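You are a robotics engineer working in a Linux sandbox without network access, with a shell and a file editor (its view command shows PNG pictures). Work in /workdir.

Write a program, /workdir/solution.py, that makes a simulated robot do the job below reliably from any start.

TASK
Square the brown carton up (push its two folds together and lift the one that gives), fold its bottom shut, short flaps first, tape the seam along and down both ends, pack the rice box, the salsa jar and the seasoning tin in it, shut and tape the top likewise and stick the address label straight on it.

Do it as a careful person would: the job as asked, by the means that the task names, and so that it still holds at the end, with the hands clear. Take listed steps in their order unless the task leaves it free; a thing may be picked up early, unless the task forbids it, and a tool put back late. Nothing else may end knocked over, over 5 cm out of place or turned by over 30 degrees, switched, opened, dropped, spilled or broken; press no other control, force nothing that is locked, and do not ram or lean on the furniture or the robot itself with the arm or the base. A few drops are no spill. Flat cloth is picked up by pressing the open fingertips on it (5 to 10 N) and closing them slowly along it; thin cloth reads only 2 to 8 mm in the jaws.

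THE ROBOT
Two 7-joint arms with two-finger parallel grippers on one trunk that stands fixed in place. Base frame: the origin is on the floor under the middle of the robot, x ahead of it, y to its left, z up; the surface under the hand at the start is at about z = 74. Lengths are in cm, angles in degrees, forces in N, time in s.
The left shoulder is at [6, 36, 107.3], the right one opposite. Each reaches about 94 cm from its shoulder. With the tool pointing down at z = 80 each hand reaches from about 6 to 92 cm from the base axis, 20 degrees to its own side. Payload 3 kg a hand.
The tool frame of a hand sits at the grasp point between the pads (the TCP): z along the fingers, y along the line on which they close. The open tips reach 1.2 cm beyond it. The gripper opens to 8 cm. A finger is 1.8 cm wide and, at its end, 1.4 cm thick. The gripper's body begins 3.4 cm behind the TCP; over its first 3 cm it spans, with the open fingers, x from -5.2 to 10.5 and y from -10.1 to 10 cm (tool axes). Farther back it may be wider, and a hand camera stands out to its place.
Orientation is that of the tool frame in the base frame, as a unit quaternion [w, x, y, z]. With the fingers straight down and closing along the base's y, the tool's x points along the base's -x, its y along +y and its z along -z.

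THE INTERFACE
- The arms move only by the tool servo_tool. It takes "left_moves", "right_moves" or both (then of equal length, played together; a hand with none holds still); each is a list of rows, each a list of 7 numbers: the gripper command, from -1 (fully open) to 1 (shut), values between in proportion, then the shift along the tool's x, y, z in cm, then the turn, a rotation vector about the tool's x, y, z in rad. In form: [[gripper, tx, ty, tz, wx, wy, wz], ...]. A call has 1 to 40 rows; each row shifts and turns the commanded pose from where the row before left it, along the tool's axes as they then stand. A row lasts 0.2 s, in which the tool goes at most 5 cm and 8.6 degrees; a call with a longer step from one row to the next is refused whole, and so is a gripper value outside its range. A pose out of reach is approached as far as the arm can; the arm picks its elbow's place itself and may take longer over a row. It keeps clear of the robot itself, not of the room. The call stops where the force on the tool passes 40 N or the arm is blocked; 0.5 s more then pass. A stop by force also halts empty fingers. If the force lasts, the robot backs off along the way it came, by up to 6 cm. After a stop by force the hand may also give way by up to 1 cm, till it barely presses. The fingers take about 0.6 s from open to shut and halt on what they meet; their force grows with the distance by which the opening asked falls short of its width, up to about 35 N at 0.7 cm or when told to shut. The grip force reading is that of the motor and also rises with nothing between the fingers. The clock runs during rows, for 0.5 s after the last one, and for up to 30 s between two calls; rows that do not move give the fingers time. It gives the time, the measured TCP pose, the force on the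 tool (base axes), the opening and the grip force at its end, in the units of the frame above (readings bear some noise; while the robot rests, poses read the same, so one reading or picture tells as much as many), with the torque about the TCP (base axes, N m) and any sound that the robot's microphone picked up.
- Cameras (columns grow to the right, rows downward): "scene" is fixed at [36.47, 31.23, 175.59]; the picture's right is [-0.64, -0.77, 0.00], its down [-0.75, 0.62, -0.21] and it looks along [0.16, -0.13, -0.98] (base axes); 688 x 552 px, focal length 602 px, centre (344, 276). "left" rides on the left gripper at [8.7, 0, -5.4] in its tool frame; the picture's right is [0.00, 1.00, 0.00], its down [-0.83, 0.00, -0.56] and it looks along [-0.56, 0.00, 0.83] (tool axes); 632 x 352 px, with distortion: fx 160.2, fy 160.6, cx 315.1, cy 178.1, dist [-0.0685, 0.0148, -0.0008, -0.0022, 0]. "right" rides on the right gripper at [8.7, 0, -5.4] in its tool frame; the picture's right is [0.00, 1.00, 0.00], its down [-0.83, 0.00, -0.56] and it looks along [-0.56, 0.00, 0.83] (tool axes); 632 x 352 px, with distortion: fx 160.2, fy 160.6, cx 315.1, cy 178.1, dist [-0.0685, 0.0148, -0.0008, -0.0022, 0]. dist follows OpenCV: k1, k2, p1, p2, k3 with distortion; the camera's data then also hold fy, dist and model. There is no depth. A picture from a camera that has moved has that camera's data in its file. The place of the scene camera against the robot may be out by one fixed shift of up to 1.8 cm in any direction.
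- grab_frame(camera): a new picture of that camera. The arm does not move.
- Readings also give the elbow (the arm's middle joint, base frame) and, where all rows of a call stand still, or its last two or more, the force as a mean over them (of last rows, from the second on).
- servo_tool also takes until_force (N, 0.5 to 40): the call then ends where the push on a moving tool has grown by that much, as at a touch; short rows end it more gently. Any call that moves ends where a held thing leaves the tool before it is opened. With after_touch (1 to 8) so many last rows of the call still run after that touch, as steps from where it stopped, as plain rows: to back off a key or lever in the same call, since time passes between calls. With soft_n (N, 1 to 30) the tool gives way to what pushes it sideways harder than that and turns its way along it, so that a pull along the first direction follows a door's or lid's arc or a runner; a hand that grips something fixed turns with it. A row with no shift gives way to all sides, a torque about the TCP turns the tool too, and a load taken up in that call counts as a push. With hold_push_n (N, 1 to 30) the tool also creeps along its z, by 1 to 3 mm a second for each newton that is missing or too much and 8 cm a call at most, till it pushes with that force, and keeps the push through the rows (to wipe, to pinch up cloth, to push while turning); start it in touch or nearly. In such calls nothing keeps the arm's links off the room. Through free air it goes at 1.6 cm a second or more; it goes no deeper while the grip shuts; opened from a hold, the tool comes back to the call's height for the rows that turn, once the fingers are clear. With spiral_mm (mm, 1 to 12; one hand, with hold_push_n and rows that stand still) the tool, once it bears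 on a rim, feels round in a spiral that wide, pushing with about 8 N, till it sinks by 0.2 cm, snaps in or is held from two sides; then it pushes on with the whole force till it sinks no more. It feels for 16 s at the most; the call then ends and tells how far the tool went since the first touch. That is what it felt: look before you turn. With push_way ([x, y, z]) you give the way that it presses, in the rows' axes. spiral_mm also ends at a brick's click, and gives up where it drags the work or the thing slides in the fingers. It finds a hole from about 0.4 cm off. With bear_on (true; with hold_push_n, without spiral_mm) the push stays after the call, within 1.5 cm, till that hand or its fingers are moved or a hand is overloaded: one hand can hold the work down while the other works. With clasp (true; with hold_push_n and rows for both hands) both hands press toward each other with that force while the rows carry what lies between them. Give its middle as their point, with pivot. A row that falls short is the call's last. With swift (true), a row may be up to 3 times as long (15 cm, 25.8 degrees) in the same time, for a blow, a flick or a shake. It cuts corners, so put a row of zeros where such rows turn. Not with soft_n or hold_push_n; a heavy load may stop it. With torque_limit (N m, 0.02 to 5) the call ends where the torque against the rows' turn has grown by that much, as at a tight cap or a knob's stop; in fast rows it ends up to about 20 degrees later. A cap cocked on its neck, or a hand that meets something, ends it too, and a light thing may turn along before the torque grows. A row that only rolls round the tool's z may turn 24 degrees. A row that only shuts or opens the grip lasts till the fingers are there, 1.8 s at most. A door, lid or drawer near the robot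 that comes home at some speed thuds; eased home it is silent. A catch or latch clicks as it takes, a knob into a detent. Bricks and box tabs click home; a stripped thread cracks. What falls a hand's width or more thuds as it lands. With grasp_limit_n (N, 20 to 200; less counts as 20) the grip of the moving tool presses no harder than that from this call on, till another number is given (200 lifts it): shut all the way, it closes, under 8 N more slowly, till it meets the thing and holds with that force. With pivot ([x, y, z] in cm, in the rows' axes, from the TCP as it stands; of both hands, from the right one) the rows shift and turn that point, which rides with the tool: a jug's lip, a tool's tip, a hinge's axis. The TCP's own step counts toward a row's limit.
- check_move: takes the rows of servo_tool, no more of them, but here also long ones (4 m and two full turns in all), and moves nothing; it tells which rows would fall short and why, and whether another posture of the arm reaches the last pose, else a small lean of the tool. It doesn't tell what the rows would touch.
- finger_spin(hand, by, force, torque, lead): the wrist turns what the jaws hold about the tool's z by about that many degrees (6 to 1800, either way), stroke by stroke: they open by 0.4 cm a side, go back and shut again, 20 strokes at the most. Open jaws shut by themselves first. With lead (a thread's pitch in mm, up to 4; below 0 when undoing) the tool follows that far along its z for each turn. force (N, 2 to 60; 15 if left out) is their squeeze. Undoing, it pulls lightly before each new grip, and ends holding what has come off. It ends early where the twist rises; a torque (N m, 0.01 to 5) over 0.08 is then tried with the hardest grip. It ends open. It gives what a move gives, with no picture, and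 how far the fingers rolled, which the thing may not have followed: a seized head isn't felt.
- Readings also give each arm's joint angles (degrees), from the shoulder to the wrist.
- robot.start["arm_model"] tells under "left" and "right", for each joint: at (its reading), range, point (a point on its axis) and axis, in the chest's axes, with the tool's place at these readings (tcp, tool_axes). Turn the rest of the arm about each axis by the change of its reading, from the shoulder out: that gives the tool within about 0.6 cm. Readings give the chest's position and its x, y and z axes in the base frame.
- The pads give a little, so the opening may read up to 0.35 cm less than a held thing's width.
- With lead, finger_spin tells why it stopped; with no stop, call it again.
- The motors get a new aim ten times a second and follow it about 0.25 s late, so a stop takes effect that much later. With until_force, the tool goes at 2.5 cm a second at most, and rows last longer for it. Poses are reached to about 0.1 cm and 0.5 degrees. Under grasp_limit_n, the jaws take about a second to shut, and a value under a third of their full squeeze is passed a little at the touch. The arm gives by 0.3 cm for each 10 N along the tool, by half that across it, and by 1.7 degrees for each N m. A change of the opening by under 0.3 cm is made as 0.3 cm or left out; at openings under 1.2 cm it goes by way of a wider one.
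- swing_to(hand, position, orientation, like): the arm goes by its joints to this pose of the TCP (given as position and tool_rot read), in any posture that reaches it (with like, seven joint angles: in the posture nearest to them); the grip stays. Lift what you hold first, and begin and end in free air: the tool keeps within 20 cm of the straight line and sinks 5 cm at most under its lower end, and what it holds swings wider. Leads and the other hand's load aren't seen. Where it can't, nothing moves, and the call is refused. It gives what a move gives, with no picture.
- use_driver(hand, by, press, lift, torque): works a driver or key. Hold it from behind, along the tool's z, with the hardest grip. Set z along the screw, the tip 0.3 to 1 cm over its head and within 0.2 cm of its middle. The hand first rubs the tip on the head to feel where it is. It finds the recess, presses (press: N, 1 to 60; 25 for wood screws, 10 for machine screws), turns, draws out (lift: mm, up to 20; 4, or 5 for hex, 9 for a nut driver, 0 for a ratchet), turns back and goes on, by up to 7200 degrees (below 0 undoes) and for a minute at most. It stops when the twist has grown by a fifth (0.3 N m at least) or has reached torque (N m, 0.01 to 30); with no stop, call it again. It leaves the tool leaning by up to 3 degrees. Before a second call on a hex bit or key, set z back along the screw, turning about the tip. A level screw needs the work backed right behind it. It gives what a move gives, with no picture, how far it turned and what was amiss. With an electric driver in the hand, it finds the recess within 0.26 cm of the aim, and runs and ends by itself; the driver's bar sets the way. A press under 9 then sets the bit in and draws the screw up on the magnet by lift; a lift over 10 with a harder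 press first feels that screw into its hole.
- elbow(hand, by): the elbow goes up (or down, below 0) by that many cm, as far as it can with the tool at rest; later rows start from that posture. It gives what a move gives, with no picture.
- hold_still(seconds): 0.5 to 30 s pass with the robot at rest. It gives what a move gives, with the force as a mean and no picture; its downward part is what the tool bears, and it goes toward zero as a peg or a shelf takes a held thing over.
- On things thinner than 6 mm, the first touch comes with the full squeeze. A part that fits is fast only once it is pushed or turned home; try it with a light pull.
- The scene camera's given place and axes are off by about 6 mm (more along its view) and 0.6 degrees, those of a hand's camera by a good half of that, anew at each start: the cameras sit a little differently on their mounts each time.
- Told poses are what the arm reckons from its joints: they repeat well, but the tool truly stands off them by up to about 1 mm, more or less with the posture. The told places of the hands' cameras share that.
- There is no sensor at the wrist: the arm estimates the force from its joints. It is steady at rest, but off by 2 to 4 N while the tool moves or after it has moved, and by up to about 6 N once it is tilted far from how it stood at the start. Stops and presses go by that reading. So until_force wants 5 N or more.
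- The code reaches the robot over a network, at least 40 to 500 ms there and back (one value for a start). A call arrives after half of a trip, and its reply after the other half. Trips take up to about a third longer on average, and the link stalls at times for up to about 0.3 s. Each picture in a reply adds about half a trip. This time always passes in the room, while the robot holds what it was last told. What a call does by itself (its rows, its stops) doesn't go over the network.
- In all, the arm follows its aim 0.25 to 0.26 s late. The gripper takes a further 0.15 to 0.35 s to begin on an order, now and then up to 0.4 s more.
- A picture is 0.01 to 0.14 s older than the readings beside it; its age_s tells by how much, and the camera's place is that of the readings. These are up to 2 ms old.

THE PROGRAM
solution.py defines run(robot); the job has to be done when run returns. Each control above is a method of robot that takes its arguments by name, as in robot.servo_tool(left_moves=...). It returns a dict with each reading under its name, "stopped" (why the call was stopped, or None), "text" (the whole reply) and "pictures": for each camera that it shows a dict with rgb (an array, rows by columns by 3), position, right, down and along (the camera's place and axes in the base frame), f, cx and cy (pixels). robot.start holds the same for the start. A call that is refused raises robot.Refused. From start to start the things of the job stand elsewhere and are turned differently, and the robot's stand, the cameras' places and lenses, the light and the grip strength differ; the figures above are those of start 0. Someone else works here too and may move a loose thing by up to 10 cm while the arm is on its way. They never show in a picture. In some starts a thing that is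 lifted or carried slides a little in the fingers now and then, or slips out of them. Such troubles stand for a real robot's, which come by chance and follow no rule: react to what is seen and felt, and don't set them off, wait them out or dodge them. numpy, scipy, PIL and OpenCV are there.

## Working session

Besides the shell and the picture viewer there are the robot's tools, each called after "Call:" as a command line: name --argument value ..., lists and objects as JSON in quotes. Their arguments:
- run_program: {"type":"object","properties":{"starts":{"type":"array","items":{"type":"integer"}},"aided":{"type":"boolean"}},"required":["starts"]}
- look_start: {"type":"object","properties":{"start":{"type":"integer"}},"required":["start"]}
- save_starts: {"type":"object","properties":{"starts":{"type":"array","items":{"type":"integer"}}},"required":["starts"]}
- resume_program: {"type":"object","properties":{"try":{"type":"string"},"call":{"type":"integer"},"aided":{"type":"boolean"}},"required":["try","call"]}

Start 0 reads:
time: 0.0
left_position: [36.27, 51.92, 103.73]
left_tool_rot: [0.0, 0.0, 1.0, 0.0]
left_force: [0.0, 0.0, 0.0]
left_wrist_torque: [0.0, 0.0, 0.0]
left_grip_width: 8.0
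left_finger_force: 0.0
left_joint angles: [-28.9, -35.3, 1.2, 157.4, 0.8, 57.9, -28.4]
left_elbow: [-4.0, 30.28, 137.91]
right_position: [52.36, 3.43, 103.77]
right_tool_rot: [0.0, 0.0, 1.0, 0.0]
right_force: [0.0, 0.0, 0.0]
right_wrist_torque: [0.0, 0.0, 0.0]
right_grip_width: 8.0
right_finger_force: 0.1
right_joint angles: [35.8, 12.1, 4.9, 107.9, -1.2, 60.1, 41.1]
right_elbow: [17.5, -26.9, 136.5]
chest position: [-0.02, -0.02, 107.3]
chest axes: [[1.0, 0.0004, 0.0], [-0.0004, 1.0, 0.0], [0.0, 0.0, 1.0]]
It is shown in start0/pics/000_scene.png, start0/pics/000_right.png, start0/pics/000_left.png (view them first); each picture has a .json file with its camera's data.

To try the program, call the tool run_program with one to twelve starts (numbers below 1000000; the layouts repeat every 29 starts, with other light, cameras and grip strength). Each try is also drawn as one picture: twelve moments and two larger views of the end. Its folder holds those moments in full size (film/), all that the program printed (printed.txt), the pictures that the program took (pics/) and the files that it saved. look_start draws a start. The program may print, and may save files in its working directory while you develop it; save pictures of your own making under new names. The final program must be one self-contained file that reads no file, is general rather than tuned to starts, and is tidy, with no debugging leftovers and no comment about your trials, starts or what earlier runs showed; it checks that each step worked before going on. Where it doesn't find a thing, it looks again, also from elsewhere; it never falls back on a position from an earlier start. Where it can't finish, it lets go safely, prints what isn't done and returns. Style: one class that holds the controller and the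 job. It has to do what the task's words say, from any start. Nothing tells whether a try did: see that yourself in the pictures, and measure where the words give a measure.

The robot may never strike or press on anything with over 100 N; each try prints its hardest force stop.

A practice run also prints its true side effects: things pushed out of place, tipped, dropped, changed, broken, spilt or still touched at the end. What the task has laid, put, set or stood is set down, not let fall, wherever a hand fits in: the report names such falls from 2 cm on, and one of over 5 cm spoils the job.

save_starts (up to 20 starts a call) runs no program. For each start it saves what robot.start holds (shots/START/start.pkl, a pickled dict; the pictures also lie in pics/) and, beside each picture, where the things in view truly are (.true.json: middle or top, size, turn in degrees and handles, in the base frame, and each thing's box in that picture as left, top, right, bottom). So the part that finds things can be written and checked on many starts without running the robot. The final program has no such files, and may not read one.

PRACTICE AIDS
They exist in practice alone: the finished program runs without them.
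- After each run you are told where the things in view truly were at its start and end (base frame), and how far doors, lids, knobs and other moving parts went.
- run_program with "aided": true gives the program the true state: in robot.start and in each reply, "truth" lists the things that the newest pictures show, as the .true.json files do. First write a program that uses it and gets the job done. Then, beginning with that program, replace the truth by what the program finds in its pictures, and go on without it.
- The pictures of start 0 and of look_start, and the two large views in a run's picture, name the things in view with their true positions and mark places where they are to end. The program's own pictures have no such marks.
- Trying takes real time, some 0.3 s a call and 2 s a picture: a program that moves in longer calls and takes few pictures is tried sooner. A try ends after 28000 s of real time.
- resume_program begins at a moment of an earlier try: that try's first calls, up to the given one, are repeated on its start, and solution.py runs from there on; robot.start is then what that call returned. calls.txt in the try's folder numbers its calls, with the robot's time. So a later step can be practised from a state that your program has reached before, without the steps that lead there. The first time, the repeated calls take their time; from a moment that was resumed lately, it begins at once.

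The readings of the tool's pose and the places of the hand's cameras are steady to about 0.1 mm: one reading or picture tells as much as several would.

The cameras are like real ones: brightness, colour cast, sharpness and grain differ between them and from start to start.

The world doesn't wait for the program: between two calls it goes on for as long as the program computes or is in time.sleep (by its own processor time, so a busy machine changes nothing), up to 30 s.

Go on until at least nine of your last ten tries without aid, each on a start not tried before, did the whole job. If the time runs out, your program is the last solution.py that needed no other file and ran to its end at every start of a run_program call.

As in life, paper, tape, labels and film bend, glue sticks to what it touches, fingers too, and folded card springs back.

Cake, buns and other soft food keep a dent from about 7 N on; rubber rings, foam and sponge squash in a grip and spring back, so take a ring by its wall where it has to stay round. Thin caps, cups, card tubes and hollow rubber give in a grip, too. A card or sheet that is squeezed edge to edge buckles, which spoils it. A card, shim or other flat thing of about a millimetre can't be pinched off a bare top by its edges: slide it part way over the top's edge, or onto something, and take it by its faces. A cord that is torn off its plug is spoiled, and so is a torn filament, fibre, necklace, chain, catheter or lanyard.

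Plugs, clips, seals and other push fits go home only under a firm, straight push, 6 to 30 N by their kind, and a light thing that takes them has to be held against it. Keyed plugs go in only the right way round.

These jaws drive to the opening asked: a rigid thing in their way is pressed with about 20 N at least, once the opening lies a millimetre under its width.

```bash
cd /workdir; ls -laR . | head -50; cat start0/pics/*.json; nproc; free -g; python3 -c "import cv2, scipy, numpy; print(cv2.__version__, scipy.__version__, numpy.__version__)"
```

```text
.:
total 16
drwxr-xr-x  4 agent agent 4096 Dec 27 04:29 .
drwxr-xr-x 22 root  root  4096 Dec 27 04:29 ..
drwxr-xr-x  2 agent agent 4096 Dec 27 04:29 pics
drwxr-xr-x  3 agent agent 4096 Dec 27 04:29 start0

./pics:
total 8
drwxr-xr-x 2 agent agent 4096 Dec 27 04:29 .
drwxr-xr-x 4 agent agent 4096 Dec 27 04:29 ..

./start0:
total 12
drwxr-xr-x 3 agent agent 4096 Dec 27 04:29 .
drwxr-xr-x 4 agent agent 4096 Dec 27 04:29 ..
drwxr-xr-x 2 agent agent 4096 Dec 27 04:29 pics

./start0/pics:
total 1196
drwxr-xr-x 2 agent agent   4096 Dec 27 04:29 .
drwxr-xr-x 3 agent agent   4096 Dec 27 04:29 ..
-rw-r--r-- 1 agent agent    273 Jan  1  1970 000_left.json
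-rw-r--r-- 1 agent agent 330566 Jan  1  1970 000_left.png
-rw-r--r-- 1 agent agent    269 Jan  1  1970 000_right.json
-rw-r--r-- 1 agent agent 266052 Jan  1  1970 000_right.png
-rw-r--r-- 1 agent agent    197 Jan  1  1970 000_scene.json
-rw-r--r-- 1 agent agent 602897 Jan  1  1970 000_scene.png
{"position": [27.6, 51.95, 109.12], "right": [-0.0005, 1.0, 0.0012], "down": [0.8266, -0.0003, 0.5627], "along": [0.5627, 0.0013, -0.8266], "f": 160.2, "cx": 315.1, "cy": 178.1, "fy": 160.6, "dist": [-0.0685, 0.0148, -0.0008, -0.0022, 0], "model": "radial", "age_s": 0.037}{"position": [43.64, 3.49, 109.16], "right": [-0.001, 1.0, 0.0013], "down": [0.8266, -0.0, 0.5628], "along": [0.5628, 0.0017, -0.8266], "f": 160.2, "cx": 315.1, "cy": 178.1, "fy": 160.6, "dist": [-0.0685, 0.0148, -0.0008, -0.0022, 0], "model": "radial", "age_s": 0.026}{"position": [36.47, 31.23, 175.59], "right": [-0.6367, -0.7711, 0.0], "down": [-0.7538, 0.6224, -0.2106], "along": [0.1624, -0.1341, -0.9776], "f": 602.0, "cx": 344.0, "cy": 276.0, "age_s": 0.051}2
               total        used        free      shared  buff/cache   available
Mem:               3           0           3           0           0           3
Swap:              0           0           0
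4.12.0 1.16.1 2.3.5
```

View /workdir/start0/pics/000_scene.png

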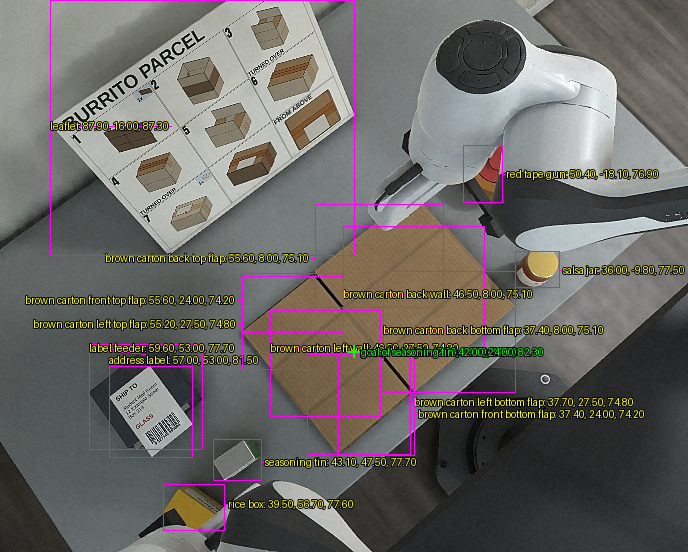

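View /workdir/start0/pics/000_right.png

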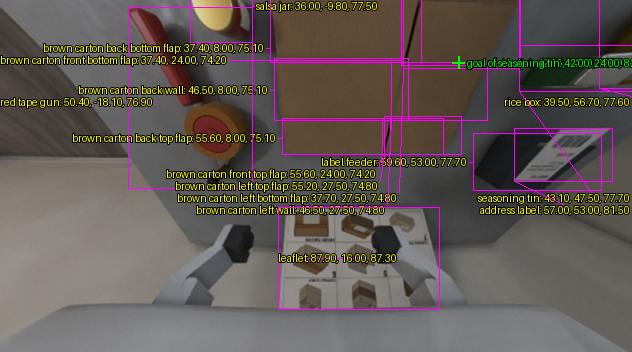

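View /workdir/start0/pics/000_left.png

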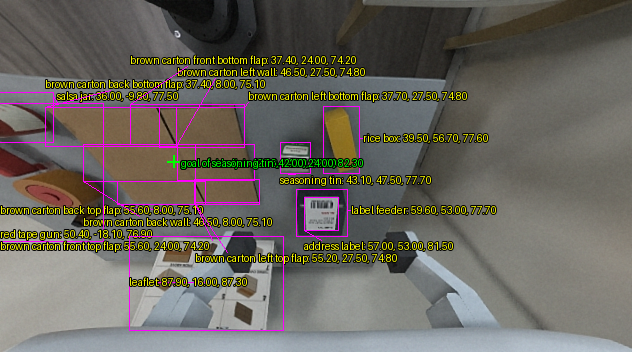

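Call:
save_starts --starts '[0,1,2,3,4,5,6,7,8,9,10,11,12,13,14,15,16,17,18,19]'

```text
shots/0: start.pkl, pics/000_scene.true.json, pics/000_right.true.json, pics/000_left.true.json
shots/1: start.pkl, pics/000_scene.true.json, pics/000_right.true.json, pics/000_left.true.json
shots/2: start.pkl, pics/000_scene.true.json, pics/000_right.true.json, pics/000_left.true.json
shots/3: start.pkl, pics/000_scene.true.json, pics/000_right.true.json, pics/000_left.true.json
shots/4: start.pkl, pics/000_scene.true.json, pics/000_right.true.json, pics/000_left.true.json
shots/5: start.pkl, pics/000_scene.true.json, pics/000_right.true.json, pics/000_left.true.json
shots/6: start.pkl, pics/000_scene.true.json, pics/000_right.true.json, pics/000_left.true.json
shots/7: start.pkl, pics/000_scene.true.json, pics/000_right.true.json, pics/000_left.true.json
shots/8: start.pkl, pics/000_scene.true.json, pics/000_right.true.json, pics/000_left.true.json
shots/9: start.pkl, pics/000_scene.true.json, pics/000_right.true.json, pics/000_left.true.json
shots/10: start.pkl, pics/000_scene.true.json, pics/000_right.true.json, pics/000_left.true.json
shots/11: start.pkl, pics/000_scene.true.json, pics/000_right.true.json, pics/000_left.true.json
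shots/12: start.pkl, pics/000_scene.true.json, pics/000_right.true.json, pics/000_left.true.json
shots/13: start.pkl, pics/000_scene.true.json, pics/000_right.true.json, pics/000_left.true.json
shots/14: start.pkl, pics/000_scene.true.json, pics/000_right.true.json, pics/000_left.true.json
shots/15: start.pkl, pics/000_scene.true.json, pics/000_right.true.json, pics/000_left.true.json
shots/16: start.pkl, pics/000_scene.true.json, pics/000_right.true.json, pics/000_left.true.json
shots/17: start.pkl, pics/000_scene.true.json, pics/000_right.true.json, pics/000_left.true.json
shots/18: start.pkl, pics/000_scene.true.json, pics/000_right.true.json, pics/000_left.true.json
shots/19: start.pkl, pics/000_scene.true.json, pics/000_right.true.json, pics/000_left.true.json
```

Call:
save_starts --starts '[20,21,22,23,24,25,26,27,28]'

```text
shots/20: start.pkl, pics/000_scene.true.json, pics/000_right.true.json, pics/000_left.true.json
shots/21: start.pkl, pics/000_scene.true.json, pics/000_right.true.json, pics/000_left.true.json
shots/22: start.pkl, pics/000_scene.true.json, pics/000_right.true.json, pics/000_left.true.json
shots/23: start.pkl, pics/000_scene.true.json, pics/000_right.true.json, pics/000_left.true.json
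shots/24: start.pkl, pics/000_scene.true.json, pics/000_right.true.json, pics/000_left.true.json
shots/25: start.pkl, pics/000_scene.true.json, pics/000_right.true.json, pics/000_left.true.json
shots/26: start.pkl, pics/000_scene.true.json, pics/000_right.true.json, pics/000_left.true.json
shots/27: start.pkl, pics/000_scene.true.json, pics/000_right.true.json, pics/000_left.true.json
shots/28: start.pkl, pics/000_scene.true.json, pics/000_right.true.json, pics/000_left.true.json
```

```bash
cd /workdir; ls shots/0 shots/0/pics; cat shots/0/pics/000_scene.true.json; echo; python3 -c "
import pickle
s=pickle.load(open('shots/0/start.pkl','rb'))
for k,v in s.items():
    if k=='pictures':
        for c,p in v.items(): print(c,{a:(b if a!='rgb' else b.shape) for a,b in p.items()})
    else: print(k,':',v)
"
```

```text
shots/0:
pics
start.pkl

shots/0/pics:
000_left.json
000_left.png
000_left.true.json
000_right.json
000_right.png
000_right.true.json
000_scene.json
000_scene.png
000_scene.true.json
{"time_s": 0.0, "things": [{"name": "rice box", "centre": [39.5, 56.7, 77.6], "size": [10.5, 4.0, 7.2], "yaw": 18.0, "tilt": 0, "foot_top_z": [74.0, 81.2], "box": [163, 484, 224, 530]}, {"name": "brown carton inside", "top": [42.0, 24.0, 82.3], "size": [21.8, 14.8], "yaw": -90.0}, {"name": "salsa jar", "centre": [36.0, -9.8, 77.5], "size": [5.4, 5.4, 7.0], "yaw": -90.0, "tilt": 0, "foot_top_z": [74.0, 81.0], "box": [515, 251, 559, 287]}, {"name": "seasoning tin", "centre": [43.1, 47.5, 77.7], "size": [5.6, 3.4, 7.4], "yaw": 86.0, "tilt": 0, "foot_top_z": [74.0, 81.4], "box": [213, 439, 261, 480]}, {"name": "address label", "centre": [57.0, 53.0, 81.5], "size": [7.6, 11.4, 0.0], "yaw": -90.0, "tilt": 0, "foot_top_z": [81.4, 81.6], "box": [109, 366, 192, 457]}, {"name": "brown carton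 back top flap", "centre": [55.6, 8.0, 75.1], "handles": [[58.9, 8.0, 75.1]], "moves": "turns", "axis": [0.0, 1.0, 0.0], "pivot": [51.6, 8.0, 75.1], "now": 0.0, "shut_open": [90.0, 0.0], "box": [315, 204, 443, 307]}, {"name": "brown carton back wall", "centre": [46.5, 8.0, 75.1], "moves": "turns", "axis": [-1.0, 0.0, 0.0], "pivot": [46.5, -3.5, 74.9], "now": 178.0, "shut_open": [90.0, 0.0], "box": [343, 226, 484, 355]}, {"name": "brown carton back bottom flap", "centre": [37.4, 8.0, 75.1], "handles": [[34.1, 4.3, 75.1]], "moves": "turns", "axis": [0.0, -1.0, 0.0], "pivot": [41.4, 8.0, 75.1], "now": 0.0, "shut_open": [90.0, 0.0], "box": [383, 271, 515, 392]}, {"name": "red tape gun", "centre": [50.4, -18.1, 76.9], "size": [30.7, 12.5, 5.8], "yaw": 10.0, "tilt": 0, "foot_top_z": [74.0, 79.8], "handles": [[41.5, -21.4, 76.9]], "box": [463, 145, 502, 202]}, {"name": "label feeder", "centre": [59.6, 53.0, 77.7], "size": [12.0, 11.8, 7.5], "yaw": -90.0, "tilt": 0, "foot_top_z": [74.0, 81.5], "box": [89, 344, 202, 449]}, {"name": "brown carton front top flap", "centre": [55.6, 24.0, 74.2], "handles": [[58.9, 24.0, 74.2]], "moves": "turns", "axis": [0.0, -1.0, 0.0], "pivot": [51.6, 24.0, 74.2], "now": 0.0, "shut_open": [90.0, 0.0], "box": [241, 273, 343, 332]}, {"name": "brown carton left top flap", "centre": [55.2, 27.5, 74.8], "handles": [[58.5, 27.5, 74.8]], "moves": "turns", "axis": [0.0, 1.0, -0.03], "pivot": [51.2, 27.5, 74.8], "now": 0.0, "shut_open": [90.0, 0.0], "box": [242, 276, 343, 369]}, {"name": "brown carton left bottom flap", "centre": [37.7, 27.5, 74.8], "handles": [[34.5, 25.0, 74.9]], "moves": "turns", "axis": [0.0, -1.0, 0.03], "pivot": [41.8, 27.5, 74.8], "now": 0.0, "shut_open": [90.0, 0.0], "box": [307, 354, 410, 454]}, {"name": "brown carton left wall", "centre":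 [46.5, 27.5, 74.8], "moves": "turns", "axis": [-1.0, 0.0, 0.0], "pivot": [46.5, 19.5, 74.9], "now": 2.0, "shut_open": [90.0, 0.0], "box": [270, 310, 380, 416]}, {"name": "brown carton front bottom flap", "centre": [37.4, 24.0, 74.2], "handles": [[34.1, 27.7, 74.2]], "moves": "turns", "axis": [0.0, 1.0, 0.0], "pivot": [41.4, 24.0, 74.2], "now": 0.0, "shut_open": [90.0, 0.0], "box": [338, 355, 414, 455]}, {"name": "leaflet", "centre": [87.9, 16.0, 87.3], "size": [42.0, 19.3, 26.5], "yaw": -90.0, "tilt": 0, "foot_top_z": [74.0, 100.5], "box": [50, 0, 354, 255]}]}
stopped : None
text : time: 0.0
left_position: [36.27, 51.92, 103.73]
left_tool_rot: [0.0, 0.0, 1.0, 0.0]
left_force: [0.0, 0.0, 0.0]
left_wrist_torque: [0.0, 0.0, 0.0]
left_grip_width: 8.0
left_finger_force: 0.0
left_joint angles: [-28.9, -35.3, 1.2, 157.4, 0.8, 57.9, -28.4]
left_elbow: [-4.0, 30.28, 137.91]
right_position: [52.36, 3.43, 103.77]
right_tool_rot: [0.0, 0.0, 1.0, 0.0]
right_force: [0.0, 0.0, 0.0]
right_wrist_torque: [0.0, 0.0, 0.0]
right_grip_width: 8.0
right_finger_force: 0.1
right_joint angles: [35.8, 12.1, 4.9, 107.9, -1.2, 60.1, 41.1]
right_elbow: [17.5, -26.9, 136.5]
chest position: [-0.02, -0.02, 107.3]
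chest axes: [[1.0, 0.0004, 0.0], [-0.0004, 1.0, 0.0], [0.0, 0.0, 1.0]]
time : 0.0
left_position : [36.27, 51.92, 103.73]
left_tool_rot : [0.0, 0.0, 1.0, 0.0]
left_force : [0.0, 0.0, 0.0]
left_wrist_torque : [0.0, 0.0, 0.0]
left_grip_width : 8.0
left_finger_force : 0.0
left_joint angles : [-28.9, -35.3, 1.2, 157.4, 0.8, 57.9, -28.4]
left_elbow : [-4.0, 30.28, 137.91]
right_position : [52.36, 3.43, 103.77]
right_tool_rot : [0.0, 0.0, 1.0, 0.0]
right_force : [0.0, 0.0, 0.0]
right_wrist_torque : [0.0, 0.0, 0.0]
right_grip_width : 8.0
right_finger_force : 0.1
right_joint angles : [35.8, 12.1, 4.9, 107.9, -1.2, 60.1, 41.1]
right_elbow : [17.5, -26.9, 136.5]
chest position : [-0.02, -0.02, 107.3]
chest axes : [[1.0, 0.0004, 0.0], [-0.0004, 1.0, 0.0], [0.0, 0.0, 1.0]]
scene {'position': array([ 36.47,  31.23, 175.59]), 'right': array([-0.6367, -0.7711,  0.    ]), 'down': array([-0.7538,  0.6224, -0.2106]), 'along': array([ 0.1624, -0.1341, -0.9776]), 'f': 602.0, 'cx': 344.0, 'cy': 276.0, 'age_s': 0.051, 'rgb': (552, 688, 3)}
right {'position': array([ 43.64,   3.49, 109.16]), 'right': array([-0.001 ,  1.    ,  0.0013]), 'down': array([ 0.8266, -0.    ,  0.5628]), 'along': array([ 0.5628,  0.0017, -0.8266]), 'f': 160.2, 'cx': 315.1, 'cy': 178.1, 'fy': 160.6, 'dist': array([-0.0685,  0.0148, -0.0008, -0.0022,  0.    ]), 'model': 'radial', 'age_s': 0.026, 'rgb': (352, 632, 3)}
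left {'position': array([ 27.6 ,  51.95, 109.12]), 'right': array([-5.0e-04,  1.0e+00,  1.2e-03]), 'down': array([ 8.266e-01, -3.000e-04,  5.627e-01]), 'along': array([ 0.5627,  0.0013, -0.8266]), 'f': 160.2, 'cx': 315.1, 'cy': 178.1, 'fy': 160.6, 'dist': array([-0.0685,  0.0148, -0.0008, -0.0022,  0.    ]), 'model': 'radial', 'age_s': 0.037, 'rgb': (352, 632, 3)}
arm_model : {'left': {'at': [-28.91, -35.27, 1.19, 157.36, 0.8, 57.9, -28.36], 'range': [[-164.0, 164.0], [-99.0, 99.0], [-164.0, 164.0], [6.0, 174.0], [-164.0, 164.0], [-33.0, 179.0], [-209.0, 119.0]], 'point': [[6.0, 36.0, 0.0], [6.0, 36.0, 0.0], [-9.97, 27.18, 25.8], [-3.99, 30.29, 30.56], [28.54, 47.72, 17.15], [28.54, 47.72, 17.15], [36.29, 51.9, 6.45]], 'axis': [[0.0, 0.0, -1.0], [-0.4834, 0.8754, 0.0], [0.5055, 0.2791, -0.8165], [-0.4685, 0.8834, 0.012], [-0.7454, -0.4025, 0.5313], [-0.4751, 0.88, 0.0001], [0.0, -0.0001, 1.0]], 'slides': [False, False, False, False, False, False, False], 'tcp': [36.29, 51.91, -3.55], 'tool_axes': [[-1.0, -0.0001, 0.0], [-0.0001, 1.0, 0.0001], [0.0, 0.0001, -1.0]]}, 'right': {'at': [35.78, 12.06, 4.89, 107.94, -1.17, 60.05, 41.12], 'range': [[-164.0, 164.0], [-99.0, 99.0], [-164.0, 164.0], [6.0, 174.0], [-164.0, 164.0], [-33.0, 179.0], [-209.0, 119.0]], 'point': [[6.0, -36.0, 0.0], [6.0, -36.0, 0.0], [11.36, -32.14, 30.9], [17.47, -26.87, 29.18], [45.73, -2.39, 17.16], [45.73, -2.39, 17.16], [52.36, 3.4, 6.46]], 'axis': [[0.0, 0.0, 1.0], [-0.5847, 0.8112, 0.0], [0.1695, 0.1222, 0.9779], [-0.6502, 0.7596, 0.0178], [0.6524, 0.5701, -0.4993], [-0.658, 0.7531, 0.0001], [-0.0002, 0.0, -1.0]], 'slides': [False, False, False, False, False, False, False], 'tcp': [52.36, 3.4, -3.54], 'tool_axes': [[-1.0, -0.0004, 0.0002], [-0.0004, 1.0, 0.0], [-0.0002, 0.0, -1.0]]}}
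```

View /workdir/shots/0/pics/000_scene.png

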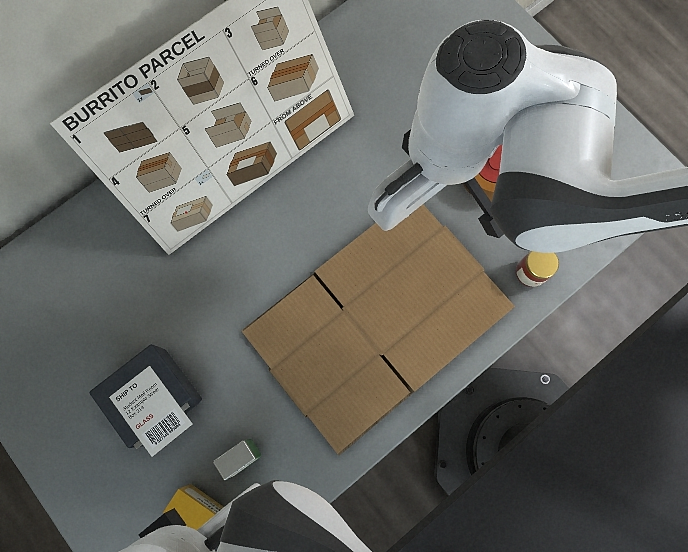

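```bash
cd /workdir; python3 -c "
import json,pickle
for s in range(29):
    T={}
    for c in ['scene','left','right']:
        for t in json.load(open(f'shots/{s}/pics/000_{c}.true.json'))['things']: T[t['name']]=t
    st=pickle.load(open(f'shots/{s}/start.pkl','rb'))
    print('---',s,st['left_position'],st['right_position'],st['chest position'],st['scene']['position'])
    for n in ['rice box','salsa jar','seasoning tin','address label','label feeder','red tape gun','leaflet']:
        t=T.get(n)
        if t: print('  ',n,t['centre'],t['size'],t['yaw'],t.get('handles',''))
    t=T.get('brown carton inside'); print('   inside',t)
    for n in T:
        if 'wall' in n: print('  ',n,T[n]['centre'],T[n]['axis'],T[n]['pivot'],T[n]['now'])
    print('   other',[n for n in T if 'carton' not in n and n not in ['rice box','salsa jar','seasoning tin','address label','label feeder','red tape gun','leaflet']])
" > /tmp/sum.txt; head -130 /tmp/sum.txt
python3 -c "
import cv2,numpy as np
ims=[cv2.resize(cv2.imread(f'shots/{s}/pics/000_scene.png'),None,fx=0.6,fy=0.6,interpolation=cv2.INTER_AREA) for s in range(12)]
print([i.shape for i in ims])
ims=[cv2.resize(i,(413,331)) for i in ims]
cv2.imwrite('/tmp/m.png',np.vstack([np.hstack(ims[i*4:i*4+4]) for i in range(3)]))
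im=cv2.imread('shots/0/pics/000_scene.png')
H=cv2.getPerspectiveTransform(np.float32([[51,124],[270,-55],[354,116],[167,253]]),np.float32([[0,0],[1260,0],[1260,900],[0,900]]))
cv2.imwrite('/tmp/l.png',cv2.warpPerspective(im,H,(1260,900),flags=cv2.INTER_CUBIC))
"
```

```text
[(331, 413, 3), (331, 413, 3), (331, 413, 3), (331, 413, 3), (331, 413, 3), (331, 413, 3), (331, 413, 3), (331, 413, 3), (331, 413, 3), (331, 413, 3), (331, 413, 3), (331, 413, 3)]Traceback (most recent call last):
  File "<string>", line 8, in <module>
    print('---',s,st['left_position'],st['right_position'],st['chest position'],st['scene']['position'])
                                                                                ~~^^^^^^^^^
KeyError: 'scene'
```

View /tmp/m.png

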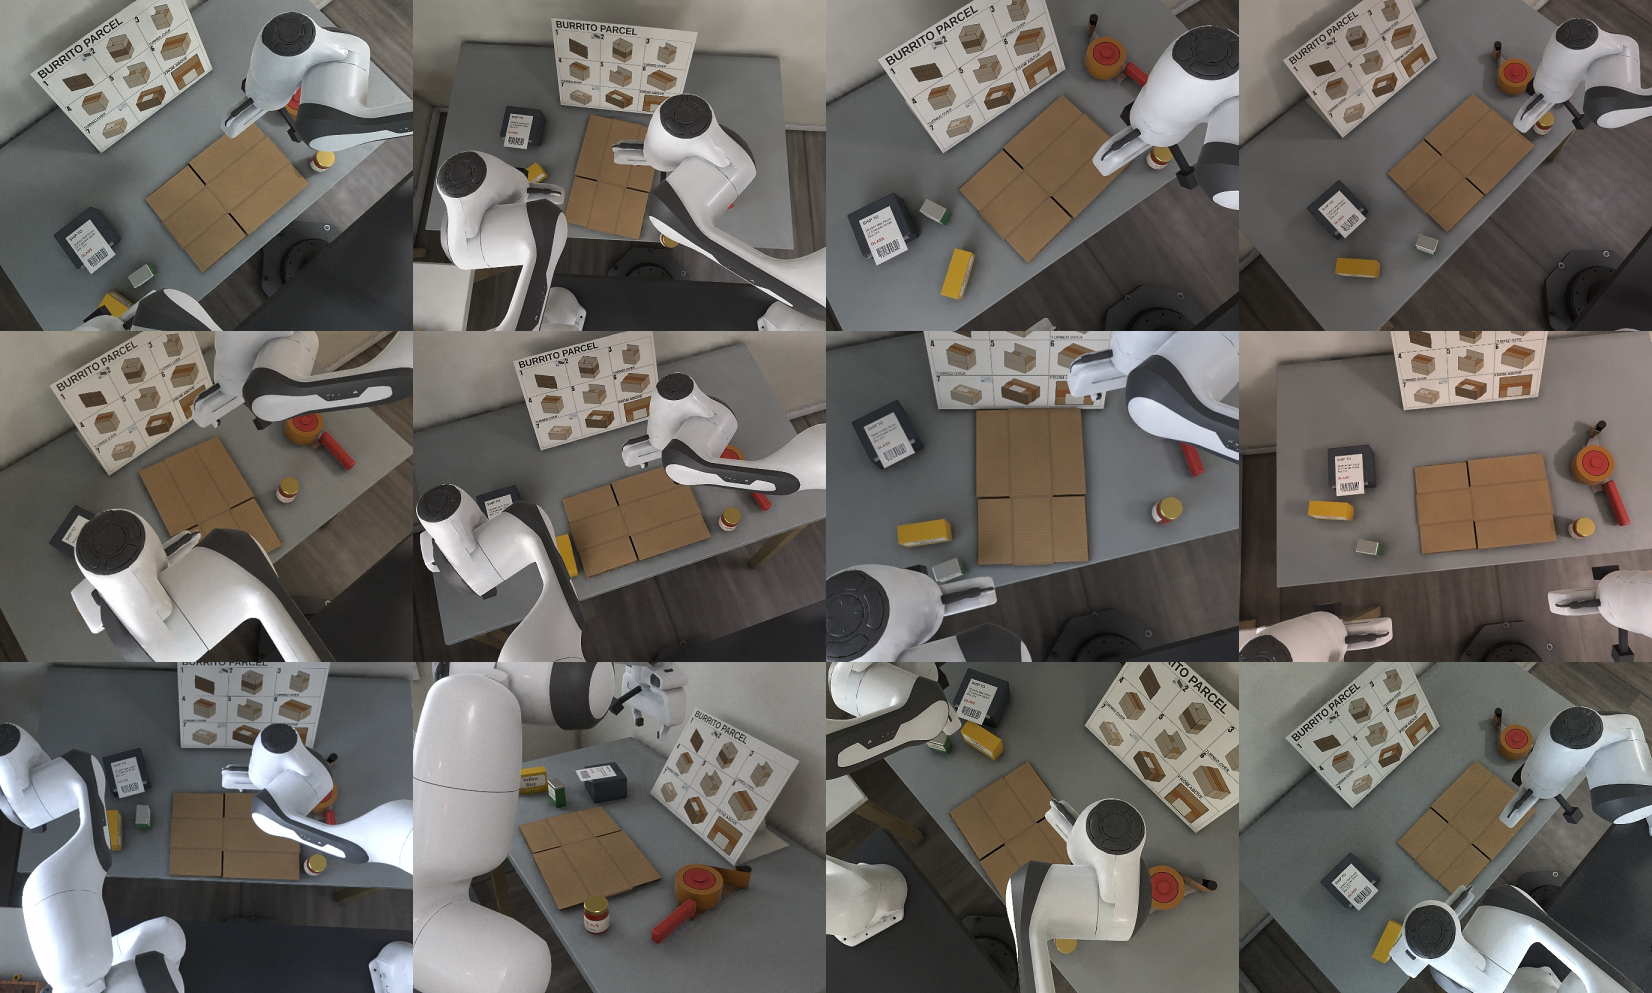

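View /tmp/l.png

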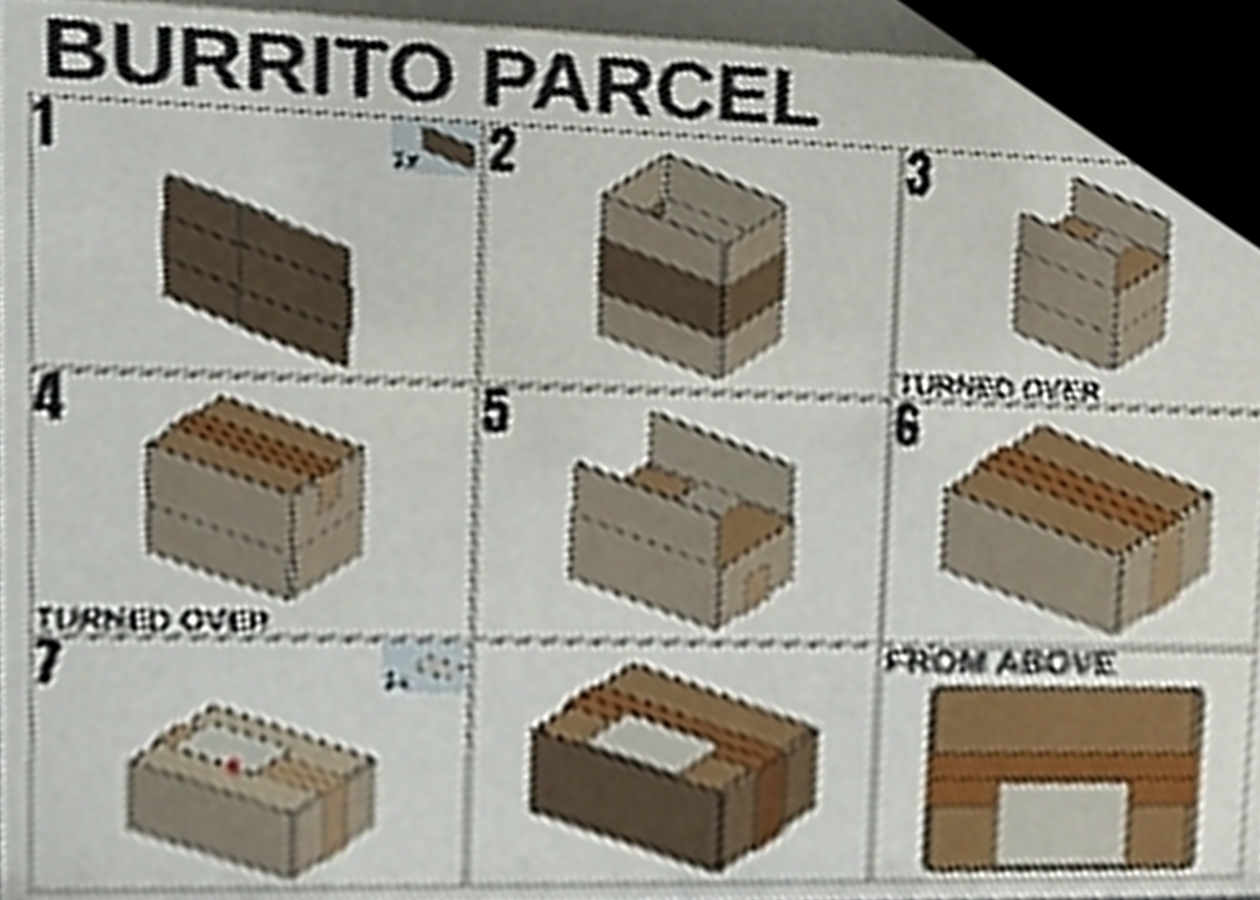

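```bash
cd /workdir; python3 -c "
import json,pickle
for s in range(29):
    T={}
    for c in ['scene','left','right']:
        for t in json.load(open(f'shots/{s}/pics/000_{c}.true.json'))['things']: T[t['name']]=t
    st=pickle.load(open(f'shots/{s}/start.pkl','rb'))
    print('---',s,st['left_position'],st['right_position'],st['chest position'],st['pictures']['scene']['position'],st['pictures']['scene']['f'])
    o=''
    for n in ['rice box','salsa jar','seasoning tin','address label','red tape gun','leaflet']:
        t=T.get(n)
        if t: o+=f\" {n.split()[-1]} {t['centre']} {t['yaw']:.0f};\"
    print(o)
    for n in ['brown carton back wall']:
        if n in T: print('  ',T[n]['centre'],T[n]['axis'],T[n]['pivot'],T[n]['now'], [T[k]['centre'][:2] for k in T if 'back top' in k or 'left wall' in k])
    ot=[n for n in T if 'carton' not in n and n not in ['rice box','salsa jar','seasoning tin','address label','label feeder','red tape gun','leaflet']]
    if ot: print(ot)
" > /tmp/sum.txt; cat /tmp/sum.txt
python3 -c "
import json
S={}
for s in range(29):
    for c in ['scene','left','right']:
        for t in json.load(open(f'shots/{s}/pics/000_{c}.true.json'))['things']:
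            S.setdefault(t['name'],set()).add(str(t.get('size')))
print(S)
"
```

```text
--- 0 [36.27, 51.92, 103.73] [52.36, 3.43, 103.77] [-0.02, -0.02, 107.3] [ 36.47  31.23 175.59] 602.0
 box [39.5, 56.7, 77.6] 18; jar [36.0, -9.8, 77.5] -90; tin [43.1, 47.5, 77.7] 86; label [57.0, 53.0, 81.5] -90; gun [50.4, -18.1, 76.9] 10; leaflet [87.9, 16.0, 87.3] -90;
   [46.5, 8.0, 75.1] [-1.0, 0.0, 0.0] [46.5, -3.5, 74.9] 178.0 [[55.6, 8.0], [46.5, 27.5]]
--- 1 [38.47, 40.24, 103.91] [47.56, 9.58, 107.12] [-0.01, 0.0, 107.29] [ 32.38  18.32 172.56] 480.5
 box [46.9, 48.3, 77.6] 131; jar [30.0, 1.6, 77.5] -140; tin [38.2, 55.1, 77.7] -91; label [61.8, 52.5, 81.5] -94; gun [54.2, -11.0, 76.9] 21; leaflet [83.3, 19.6, 87.3] -93;
   [58.1, 19.0, 75.1] [-0.18, -0.98, 0.0] [69.4, 16.9, 74.9] 178.0 [[38.9, 22.4], [59.7, 27.9]]
--- 2 [39.67, 40.61, 101.74] [55.56, 1.33, 109.05] [-0.01, -0.01, 107.31] [ 46.61  32.12 173.  ] 651.8
 box [58.7, 42.4, 77.6] 132; jar [55.0, -15.5, 77.5] -105; tin [74.2, 39.7, 77.7] 30; label [75.3, 52.1, 81.5] -96;
   [69.3, 3.1, 75.1] [-0.98, -0.18, 0.0] [71.4, -8.2, 74.9] 178.0 [[78.3, 4.7], [65.9, 22.3]]
--- 3 [22.87, 74.44, 103.52] [59.1, 2.37, 104.48] [-0.01, -0.02, 107.3] [ 43.39  51.92 191.71] 678.9
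 box [68.6, 59.7, 77.6] 41; jar [61.0, -9.8, 77.5] -90; tin [59.7, 42.1, 77.7] -154; label [82.0, 53.0, 81.5] -90; gun [75.4, -18.1, 76.9] 10;
   [71.5, 8.0, 75.1] [-1.0, 0.0, 0.0] [71.5, -3.5, 74.9] 178.0 [[80.6, 8.0]]
['tortilla warmer', 'handle holder', 'warming stone']
--- 4 [40.14, 37.19, 111.07] [63.77, 0.37, 102.82] [0.01, 0.01, 107.3] [ 26.16  35.31 174.25] 622.9
 box [50.9, 49.7, 77.6] 53; jar [46.5, -7.9, 77.5] -104; tin [47.1, 34.1, 77.7] -30; label [66.6, 43.4, 81.5] -64; gun [56.2, -27.2, 76.9] -3; leaflet [92.8, 9.0, 87.3] -88;
   [64.7, 11.0, 75.1] [-0.17, -0.99, 0.0] [76.0, 9.1, 74.9] 178.0 [[66.2, 20.0], [45.5, 14.2]]
--- 5 [45.79, 48.87, 110.96] [58.71, 4.19, 104.7] [-0.0, -0.0, 107.3] [ 12.53  31.84 203.6 ] 758.3
 box [50.6, 33.9, 77.6] 177; jar [46.0, -14.8, 77.5] -90; tin [59.0, 56.3, 77.7] -115; label [67.0, 48.0, 81.5] -90; gun [60.4, -23.1, 76.9] 10; leaflet [97.9, 11.0, 87.3] -90;
   [56.5, 3.0, 75.1] [-1.0, 0.0, 0.0] [56.5, -8.5, 74.9] 178.0 [[65.6, 3.0], [56.5, 22.5]]
--- 6 [36.63, 37.35, 109.46] [65.46, -1.01, 105.99] [0.0, -0.01, 107.3] [ 34.29  23.8  171.32] 685.4
 box [53.7, 42.7, 77.6] 86; jar [46.1, -12.8, 77.5] 97; tin [44.2, 38.9, 77.7] -83; label [76.4, 46.3, 81.5] -74; gun [68.1, -21.1, 76.9] 2; leaflet [89.7, 12.1, 87.3] -103;
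   [68.4, 14.7, 75.1] [-0.2, -0.98, 0.0] [79.7, 12.4, 74.9] 178.0 [[70.3, 23.7], [49.3, 18.6]]
--- 7 [39.54, 43.8, 108.54] [40.88, -3.72, 107.26] [-0.01, 0.01, 107.3] [ 48.6   22.65 175.87] 589.3
 box [68.1, 54.5, 77.6] 81; jar [56.0, -14.8, 77.5] -90; tin [56.6, 44.3, 77.7] -105; label [77.0, 48.0, 81.5] -90;
   [66.5, 3.0, 75.1] [-1.0, 0.0, 0.0] [66.5, -8.5, 74.9] 178.0 []
--- 8 [41.18, 55.29, 110.4] [47.97, 7.21, 101.13] [-0.0, 0.01, 107.29] [  9.52  18.19 208.23] 758.3
 box [41.4, 48.6, 77.6] 5; jar [33.6, -11.2, 77.5] -99; tin [45.8, 39.8, 77.7] -180; label [56.9, 45.0, 81.5] -72; gun [52.3, -13.8, 76.9] 8; leaflet [80.6, 9.5, 87.3] -88;
   [42.4, 4.3, 75.1] [-1.0, -0.01, 0.0] [42.5, -7.2, 74.9] 178.0 [[51.6, 4.4], [42.3, 23.8]]
--- 9 [38.52, 50.54, 100.83] [61.08, 4.36, 108.7] [-0.01, -0.0, 107.28] [  5.12 -77.53 149.15] 758.3
 box [46.5, 50.6, 77.6] -14; jar [36.3, -13.8, 77.5] -67; tin [50.5, 38.5, 77.7] 91; label [63.8, 37.6, 81.5] -102; leaflet [87.0, 6.8, 87.3] -93;
   [45.2, 3.8, 75.1] [-0.99, 0.11, 0.0] [43.9, -7.7, 74.9] 178.0 [[54.2, 2.8], [47.3, 23.1]]
--- 10 [44.65, 52.84, 100.96] [47.81, 8.02, 104.24] [-0.01, -0.01, 107.31] [ 36.7    6.67 177.72] 655.2
 box [52.1, 49.4, 77.6] 105; jar [34.5, -4.3, 77.5] -113; tin [42.8, 56.9, 77.7] 124; label [57.2, 57.5, 81.5] -61; gun [57.5, -10.6, 76.9] -9;
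   [42.4, 12.2, 75.1] [-0.99, 0.12, 0.0] [41.0, 0.8, 74.9] 178.0 [[51.4, 11.1], [44.7, 31.6]]
--- 11 [37.18, 39.51, 100.87] [40.81, 4.46, 105.34] [-0.0, -0.0, 107.31] [ 35.74  36.05 174.15] 535.0
 box [44.7, 52.2, 77.6] 108; jar [41.0, -14.8, 77.5] -90; tin [37.6, 40.3, 77.7] 142; label [62.0, 48.0, 81.5] -90; gun [55.4, -23.1, 76.9] 10;
   [51.5, 3.0, 75.1] [-1.0, 0.0, 0.0] [51.5, -8.5, 74.9] 178.0 [[51.5, 22.5], [60.6, 3.0]]
--- 12 [45.43, 49.02, 103.19] [40.7, 4.94, 105.04] [-0.02, 0.01, 107.29] [ 47.66   3.97 177.47] 736.8
 box [62.1, 49.7, 77.6] -79; jar [44.8, -1.5, 77.5] -58; tin [46.1, 49.0, 77.7] 99; label [75.8, 44.9, 81.5] -81;
--- 13 [49.4, 41.87, 109.19] [54.81, -2.29, 107.25] [0.0, -0.0, 107.29] [ 25.85  17.29 170.67] 696.3
 box [56.8, 45.2, 77.6] 117; jar [44.3, -15.1, 77.5] -62; tin [44.1, 10.1, 77.7] -101; label [70.8, 49.4, 81.5] -112; gun [64.8, -18.0, 76.9] 1;
   [63.3, 7.8, 75.1] [-0.98, -0.22, 0.0] [65.8, -3.4, 74.9] 178.0 [[72.2, 9.9], [58.9, 26.9]]
--- 14 [39.95, 54.05, 100.62] [40.91, 3.45, 105.45] [0.02, -0.01, 107.31] [ 20.07  33.74 170.77] 758.3
 box [54.0, 36.1, 77.6] -1; jar [31.2, -13.9, 77.5] -68; tin [41.7, 38.9, 77.7] 170; label [51.0, 50.1, 81.5] -72; leaflet [73.9, 15.0, 87.3] -91;
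   [43.8, 2.2, 75.1] [-1.0, 0.1, 0.0] [42.7, -9.3, 74.9] 178.0 [[52.9, 1.3], [45.8, 21.6]]
--- 15 [55.32, 3.57, 108.06] [40.83, -31.47, 111.01] [0.01, -0.0, 107.31] [ 44.95  -4.89 173.74] 637.9
 box [83.7, 5.5, 77.6] -152; jar [33.9, -43.3, 77.5] -112; tin [84.8, -29.3, 77.7] -70; label [89.6, -13.5, 81.5] -98;
   [58.8, -36.5, 75.1] [-0.9, 0.44, 0.0] [53.8, -46.8, 74.9] 178.0 [[67.5, -19.0]]
--- 16 [37.98, 55.39, 102.79] [48.25, 5.27, 101.87] [0.01, -0.0, 107.29] [ 34.21  39.49 176.8 ] 704.1
 box [40.8, 40.0, 77.6] 87; jar [34.3, -12.4, 77.5] -68; tin [51.6, 47.2, 77.7] 13; label [49.3, 59.9, 81.5] -87; gun [58.2, -17.8, 76.9] 32;
   [52.8, 5.3, 75.1] [-0.95, -0.32, 0.0] [56.6, -5.6, 74.9] 178.0 [[61.5, 8.3], [46.5, 23.8]]
--- 17 [37.97, 55.4, 103.11] [40.94, 3.29, 109.66] [0.02, 0.01, 107.3] [ 25.84  24.13 173.86] 653.1
 box [31.7, 51.9, 77.6] -25; jar [31.2, -6.8, 77.5] -119; tin [38.9, 43.9, 77.7] 166; label [56.0, 51.2, 81.5] -83; gun [54.2, -16.4, 76.9] 22;
   [50.0, 12.0, 75.1] [-0.99, -0.17, 0.0] [51.9, 0.7, 74.9] 178.0 [[46.7, 31.2], [59.0, 13.5]]
--- 18 [38.99, 45.61, 108.95] [48.35, -3.84, 100.98] [0.0, -0.0, 107.31] [ 43.96  16.27 176.72] 601.6
 box [57.6, 43.4, 77.6] 153; jar [46.1, -3.2, 77.5] 13; tin [43.7, 33.2, 77.7] 96; label [76.3, 45.0, 81.5] -84; gun [69.0, -24.2, 76.9] -3;
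   [71.8, 16.4, 75.1] [-0.22, -0.98, 0.0] [83.0, 13.9, 74.9] 178.0 [[52.8, 20.8]]
--- 19 [42.48, 51.21, 105.18] [40.85, -4.04, 108.32] [-0.01, -0.01, 107.28] [ 42.14  23.91 174.82] 658.5
 box [50.6, 52.5, 77.6] 3; jar [45.8, -14.1, 77.5] -83; tin [44.8, 38.7, 77.7] -62; label [71.3, 48.8, 81.5] -70;
   [64.5, 0.8, 75.1] [-0.9, -0.43, 0.0] [69.4, -9.6, 74.9] 178.0 [[56.1, 18.3]]
--- 20 [50.08, 45.91, 103.22] [60.11, 1.82, 108.7] [0.0, 0.01, 107.31] [ 45.1    7.62 174.84] 653.0
 box [70.1, 37.9, 77.6] 177; jar [46.0, -14.8, 77.5] -90; tin [45.8, 49.0, 77.7] 32; label [67.0, 48.0, 81.5] -90; gun [60.4, -23.1, 76.9] 10;
   [57.6, 6.9, 75.1] [-0.94, 0.34, 0.0] [53.7, -3.9, 74.9] 178.0 [[66.2, 3.7], [64.4, 25.2]]
--- 21 [44.68, 47.8, 106.61] [63.16, 1.12, 100.65] [0.0, 0.01, 107.29] [ 20.1   27.62 174.45] 758.3
 box [50.8, 54.6, 77.6] 57; jar [39.3, -0.8, 77.5] -120; tin [36.3, 57.4, 77.7] 135; label [61.7, 60.3, 81.5] -111; gun [61.4, -14.0, 76.9] -2; leaflet [78.7, 17.2, 87.3] -76;
   [53.7, 18.2, 75.1] [-0.95, -0.32, 0.0] [57.4, 7.3, 74.9] 178.0 [[62.3, 21.2], [47.4, 36.7]]
--- 22 [34.58, 41.04, 108.74] [55.06, 0.24, 109.97] [0.0, -0.01, 107.29] [ 44.16  43.16 170.39] 549.3
 box [45.4, 45.2, 77.6] 130; jar [46.0, -14.8, 77.5] -90; tin [64.6, 37.7, 77.7] -99; label [67.0, 48.0, 81.5] -90; gun [60.4, -23.1, 76.9] 10;
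   [56.5, 3.0, 75.1] [-1.0, 0.0, 0.0] [56.5, -8.5, 74.9] 178.0 [[65.6, 3.0], [56.5, 22.5]]
--- 23 [43.98, 38.02, 106.07] [40.87, -3.93, 106.74] [0.0, -0.0, 107.29] [ 51.55  14.85 170.33] 532.3
 box [68.8, 39.2, 77.6] 45; jar [59.4, -12.9, 77.5] -101; tin [55.4, 38.4, 77.7] -75; label [82.0, 38.7, 81.5] -78;
   [59.8, 3.7, 75.1] [-1.0, 0.06, 0.0] [59.2, -7.8, 74.9] 178.0 [[60.9, 23.2], [68.9, 3.2]]
--- 24 [42.26, 55.67, 105.65] [40.94, 3.42, 109.75] [0.0, 0.0, 107.31] [ 12.83  18.9  166.71] 711.8
 box [38.1, 49.1, 77.6] 136; jar [37.1, -7.0, 77.5] -84; tin [40.8, 39.8, 77.7] 17; label [47.2, 51.2, 81.5] -52; gun [58.4, -13.2, 76.9] 30;
   [42.5, 7.4, 75.1] [-0.99, 0.11, 0.0] [41.2, -4.0, 74.9] 178.0 [[51.6, 6.4], [44.7, 26.8]]
--- 25 [41.04, 52.33, 109.12] [48.07, 6.63, 102.93] [-0.02, 0.02, 107.3] [ 40.59  24.13 175.58] 575.5
 box [44.1, 41.6, 77.6] 166; jar [46.0, -14.8, 77.5] -90; tin [44.0, 50.2, 77.7] 0; label [67.0, 48.0, 81.5] -90; gun [60.4, -23.1, 76.9] 10;
   [56.5, 3.0, 75.1] [-1.0, 0.0, 0.0] [56.5, -8.5, 74.9] 178.0 [[65.6, 3.0], [56.5, 22.5]]
--- 26 [41.96, 52.47, 100.98] [40.83, 3.96, 108.56] [0.0, 0.01, 107.28] [ 31.3  24.9 171.9] 747.4
 box [48.1, 52.9, 77.6] -84; jar [39.7, -4.8, 77.5] 30; tin [42.4, 31.6, 77.7] -136; label [59.8, 47.0, 81.5] -98;
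   [60.6, 9.1, 75.1] [-0.99, 0.11, 0.0] [59.3, -2.3, 74.9] 178.0 [[62.8, 28.5], [69.6, 8.1]]
--- 27 [38.22, 49.59, 100.89] [63.13, -0.96, 105.34] [-0.0, -0.0, 107.3] [ 48.18  44.39 178.67] 574.5
 box [64.1, 55.9, 77.6] 50; jar [59.4, -3.1, 77.5] -30; tin [55.4, 49.3, 77.7] 81; label [77.8, 50.6, 81.5] -125; gun [81.5, -24.3, 76.9] 5;
   [67.3, 11.9, 75.1] [-0.89, 0.45, 0.0] [62.1, 1.7, 74.9] 178.0 [[75.5, 7.8], [76.1, 29.3]]
['tortilla warmer']
--- 28 [37.09, 56.0, 100.97] [47.71, 8.54, 105.39] [0.03, 0.02, 107.3] [ 39.53  36.63 175.93] 558.0
 box [50.7, 58.5, 77.6] -49; jar [41.0, -9.8, 77.5] -90; tin [65.2, 42.9, 77.7] -22; label [62.0, 53.0, 81.5] -90; gun [55.4, -18.1, 76.9] 10;
   [51.5, 8.0, 75.1] [-1.0, 0.0, 0.0] [51.5, -3.5, 74.9] 178.0 [[60.6, 8.0], [51.5, 27.5]]
{'rice box': {'[10.5, 4.0, 7.2]'}, 'brown carton inside': {'[21.8, 14.8]'}, 'salsa jar': {'[5.4, 5.4, 7.0]'}, 'seasoning tin': {'[5.6, 3.4, 7.4]'}, 'address label': {'[7.6, 11.4, 0.0]'}, 'brown carton back top flap': {'None'}, 'brown carton back wall': {'None'}, 'brown carton back bottom flap': {'None'}, 'red tape gun': {'[30.7, 12.5, 5.8]'}, 'label feeder': {'[12.0, 11.8, 7.5]'}, 'brown carton front top flap': {'None'}, 'brown carton left top flap': {'None'}, 'brown carton left bottom flap': {'None'}, 'brown carton left wall': {'None'}, 'brown carton front bottom flap': {'None'}, 'leaflet': {'[42.0, 19.3, 26.5]'}, 'brown carton': {'[23.0, 10.1, 0.4]'}, 'tortilla warmer': {'[22.8, 19.4, 6.0]'}, 'brown carton right bottom flap': {'None'}, 'handle holder': {'[11.0, 8.4, 1.8]'}, 'warming stone': {'[14.0, 5.2, 1.8]'}, 'brown carton right top flap': {'None'}, 'brown carton right wall': {'None'}}
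```

```bash
cd /workdir; python3 -c "
import cv2,numpy as np
ims=[cv2.resize(cv2.imread(f'shots/{s}/pics/000_scene.png'),(413,331),interpolation=cv2.INTER_AREA) for s in range(12,29)]
for i,im in enumerate(ims): cv2.putText(im,str(i+12),(5,20),0,0.7,(0,255,255),2)
ims+= [ims[0]*0]*3
cv2.imwrite('/tmp/m.png',np.vstack([np.hstack(ims[i*4:i*4+4]) for i in range(5)]))
a=cv2.imread('shots/9/pics/000_scene.png')[320:490,370:590]
b=cv2.imread('shots/7/pics/000_scene.png')[140:340,540:688]
a=cv2.resize(a,None,fx=4,fy=4,interpolation=cv2.INTER_CUBIC); b=cv2.resize(b,(503,680),interpolation=cv2.INTER_CUBIC)
cv2.imwrite('/tmp/l.png',np.hstack([a,b]))
"
```

```text
(no output)
```

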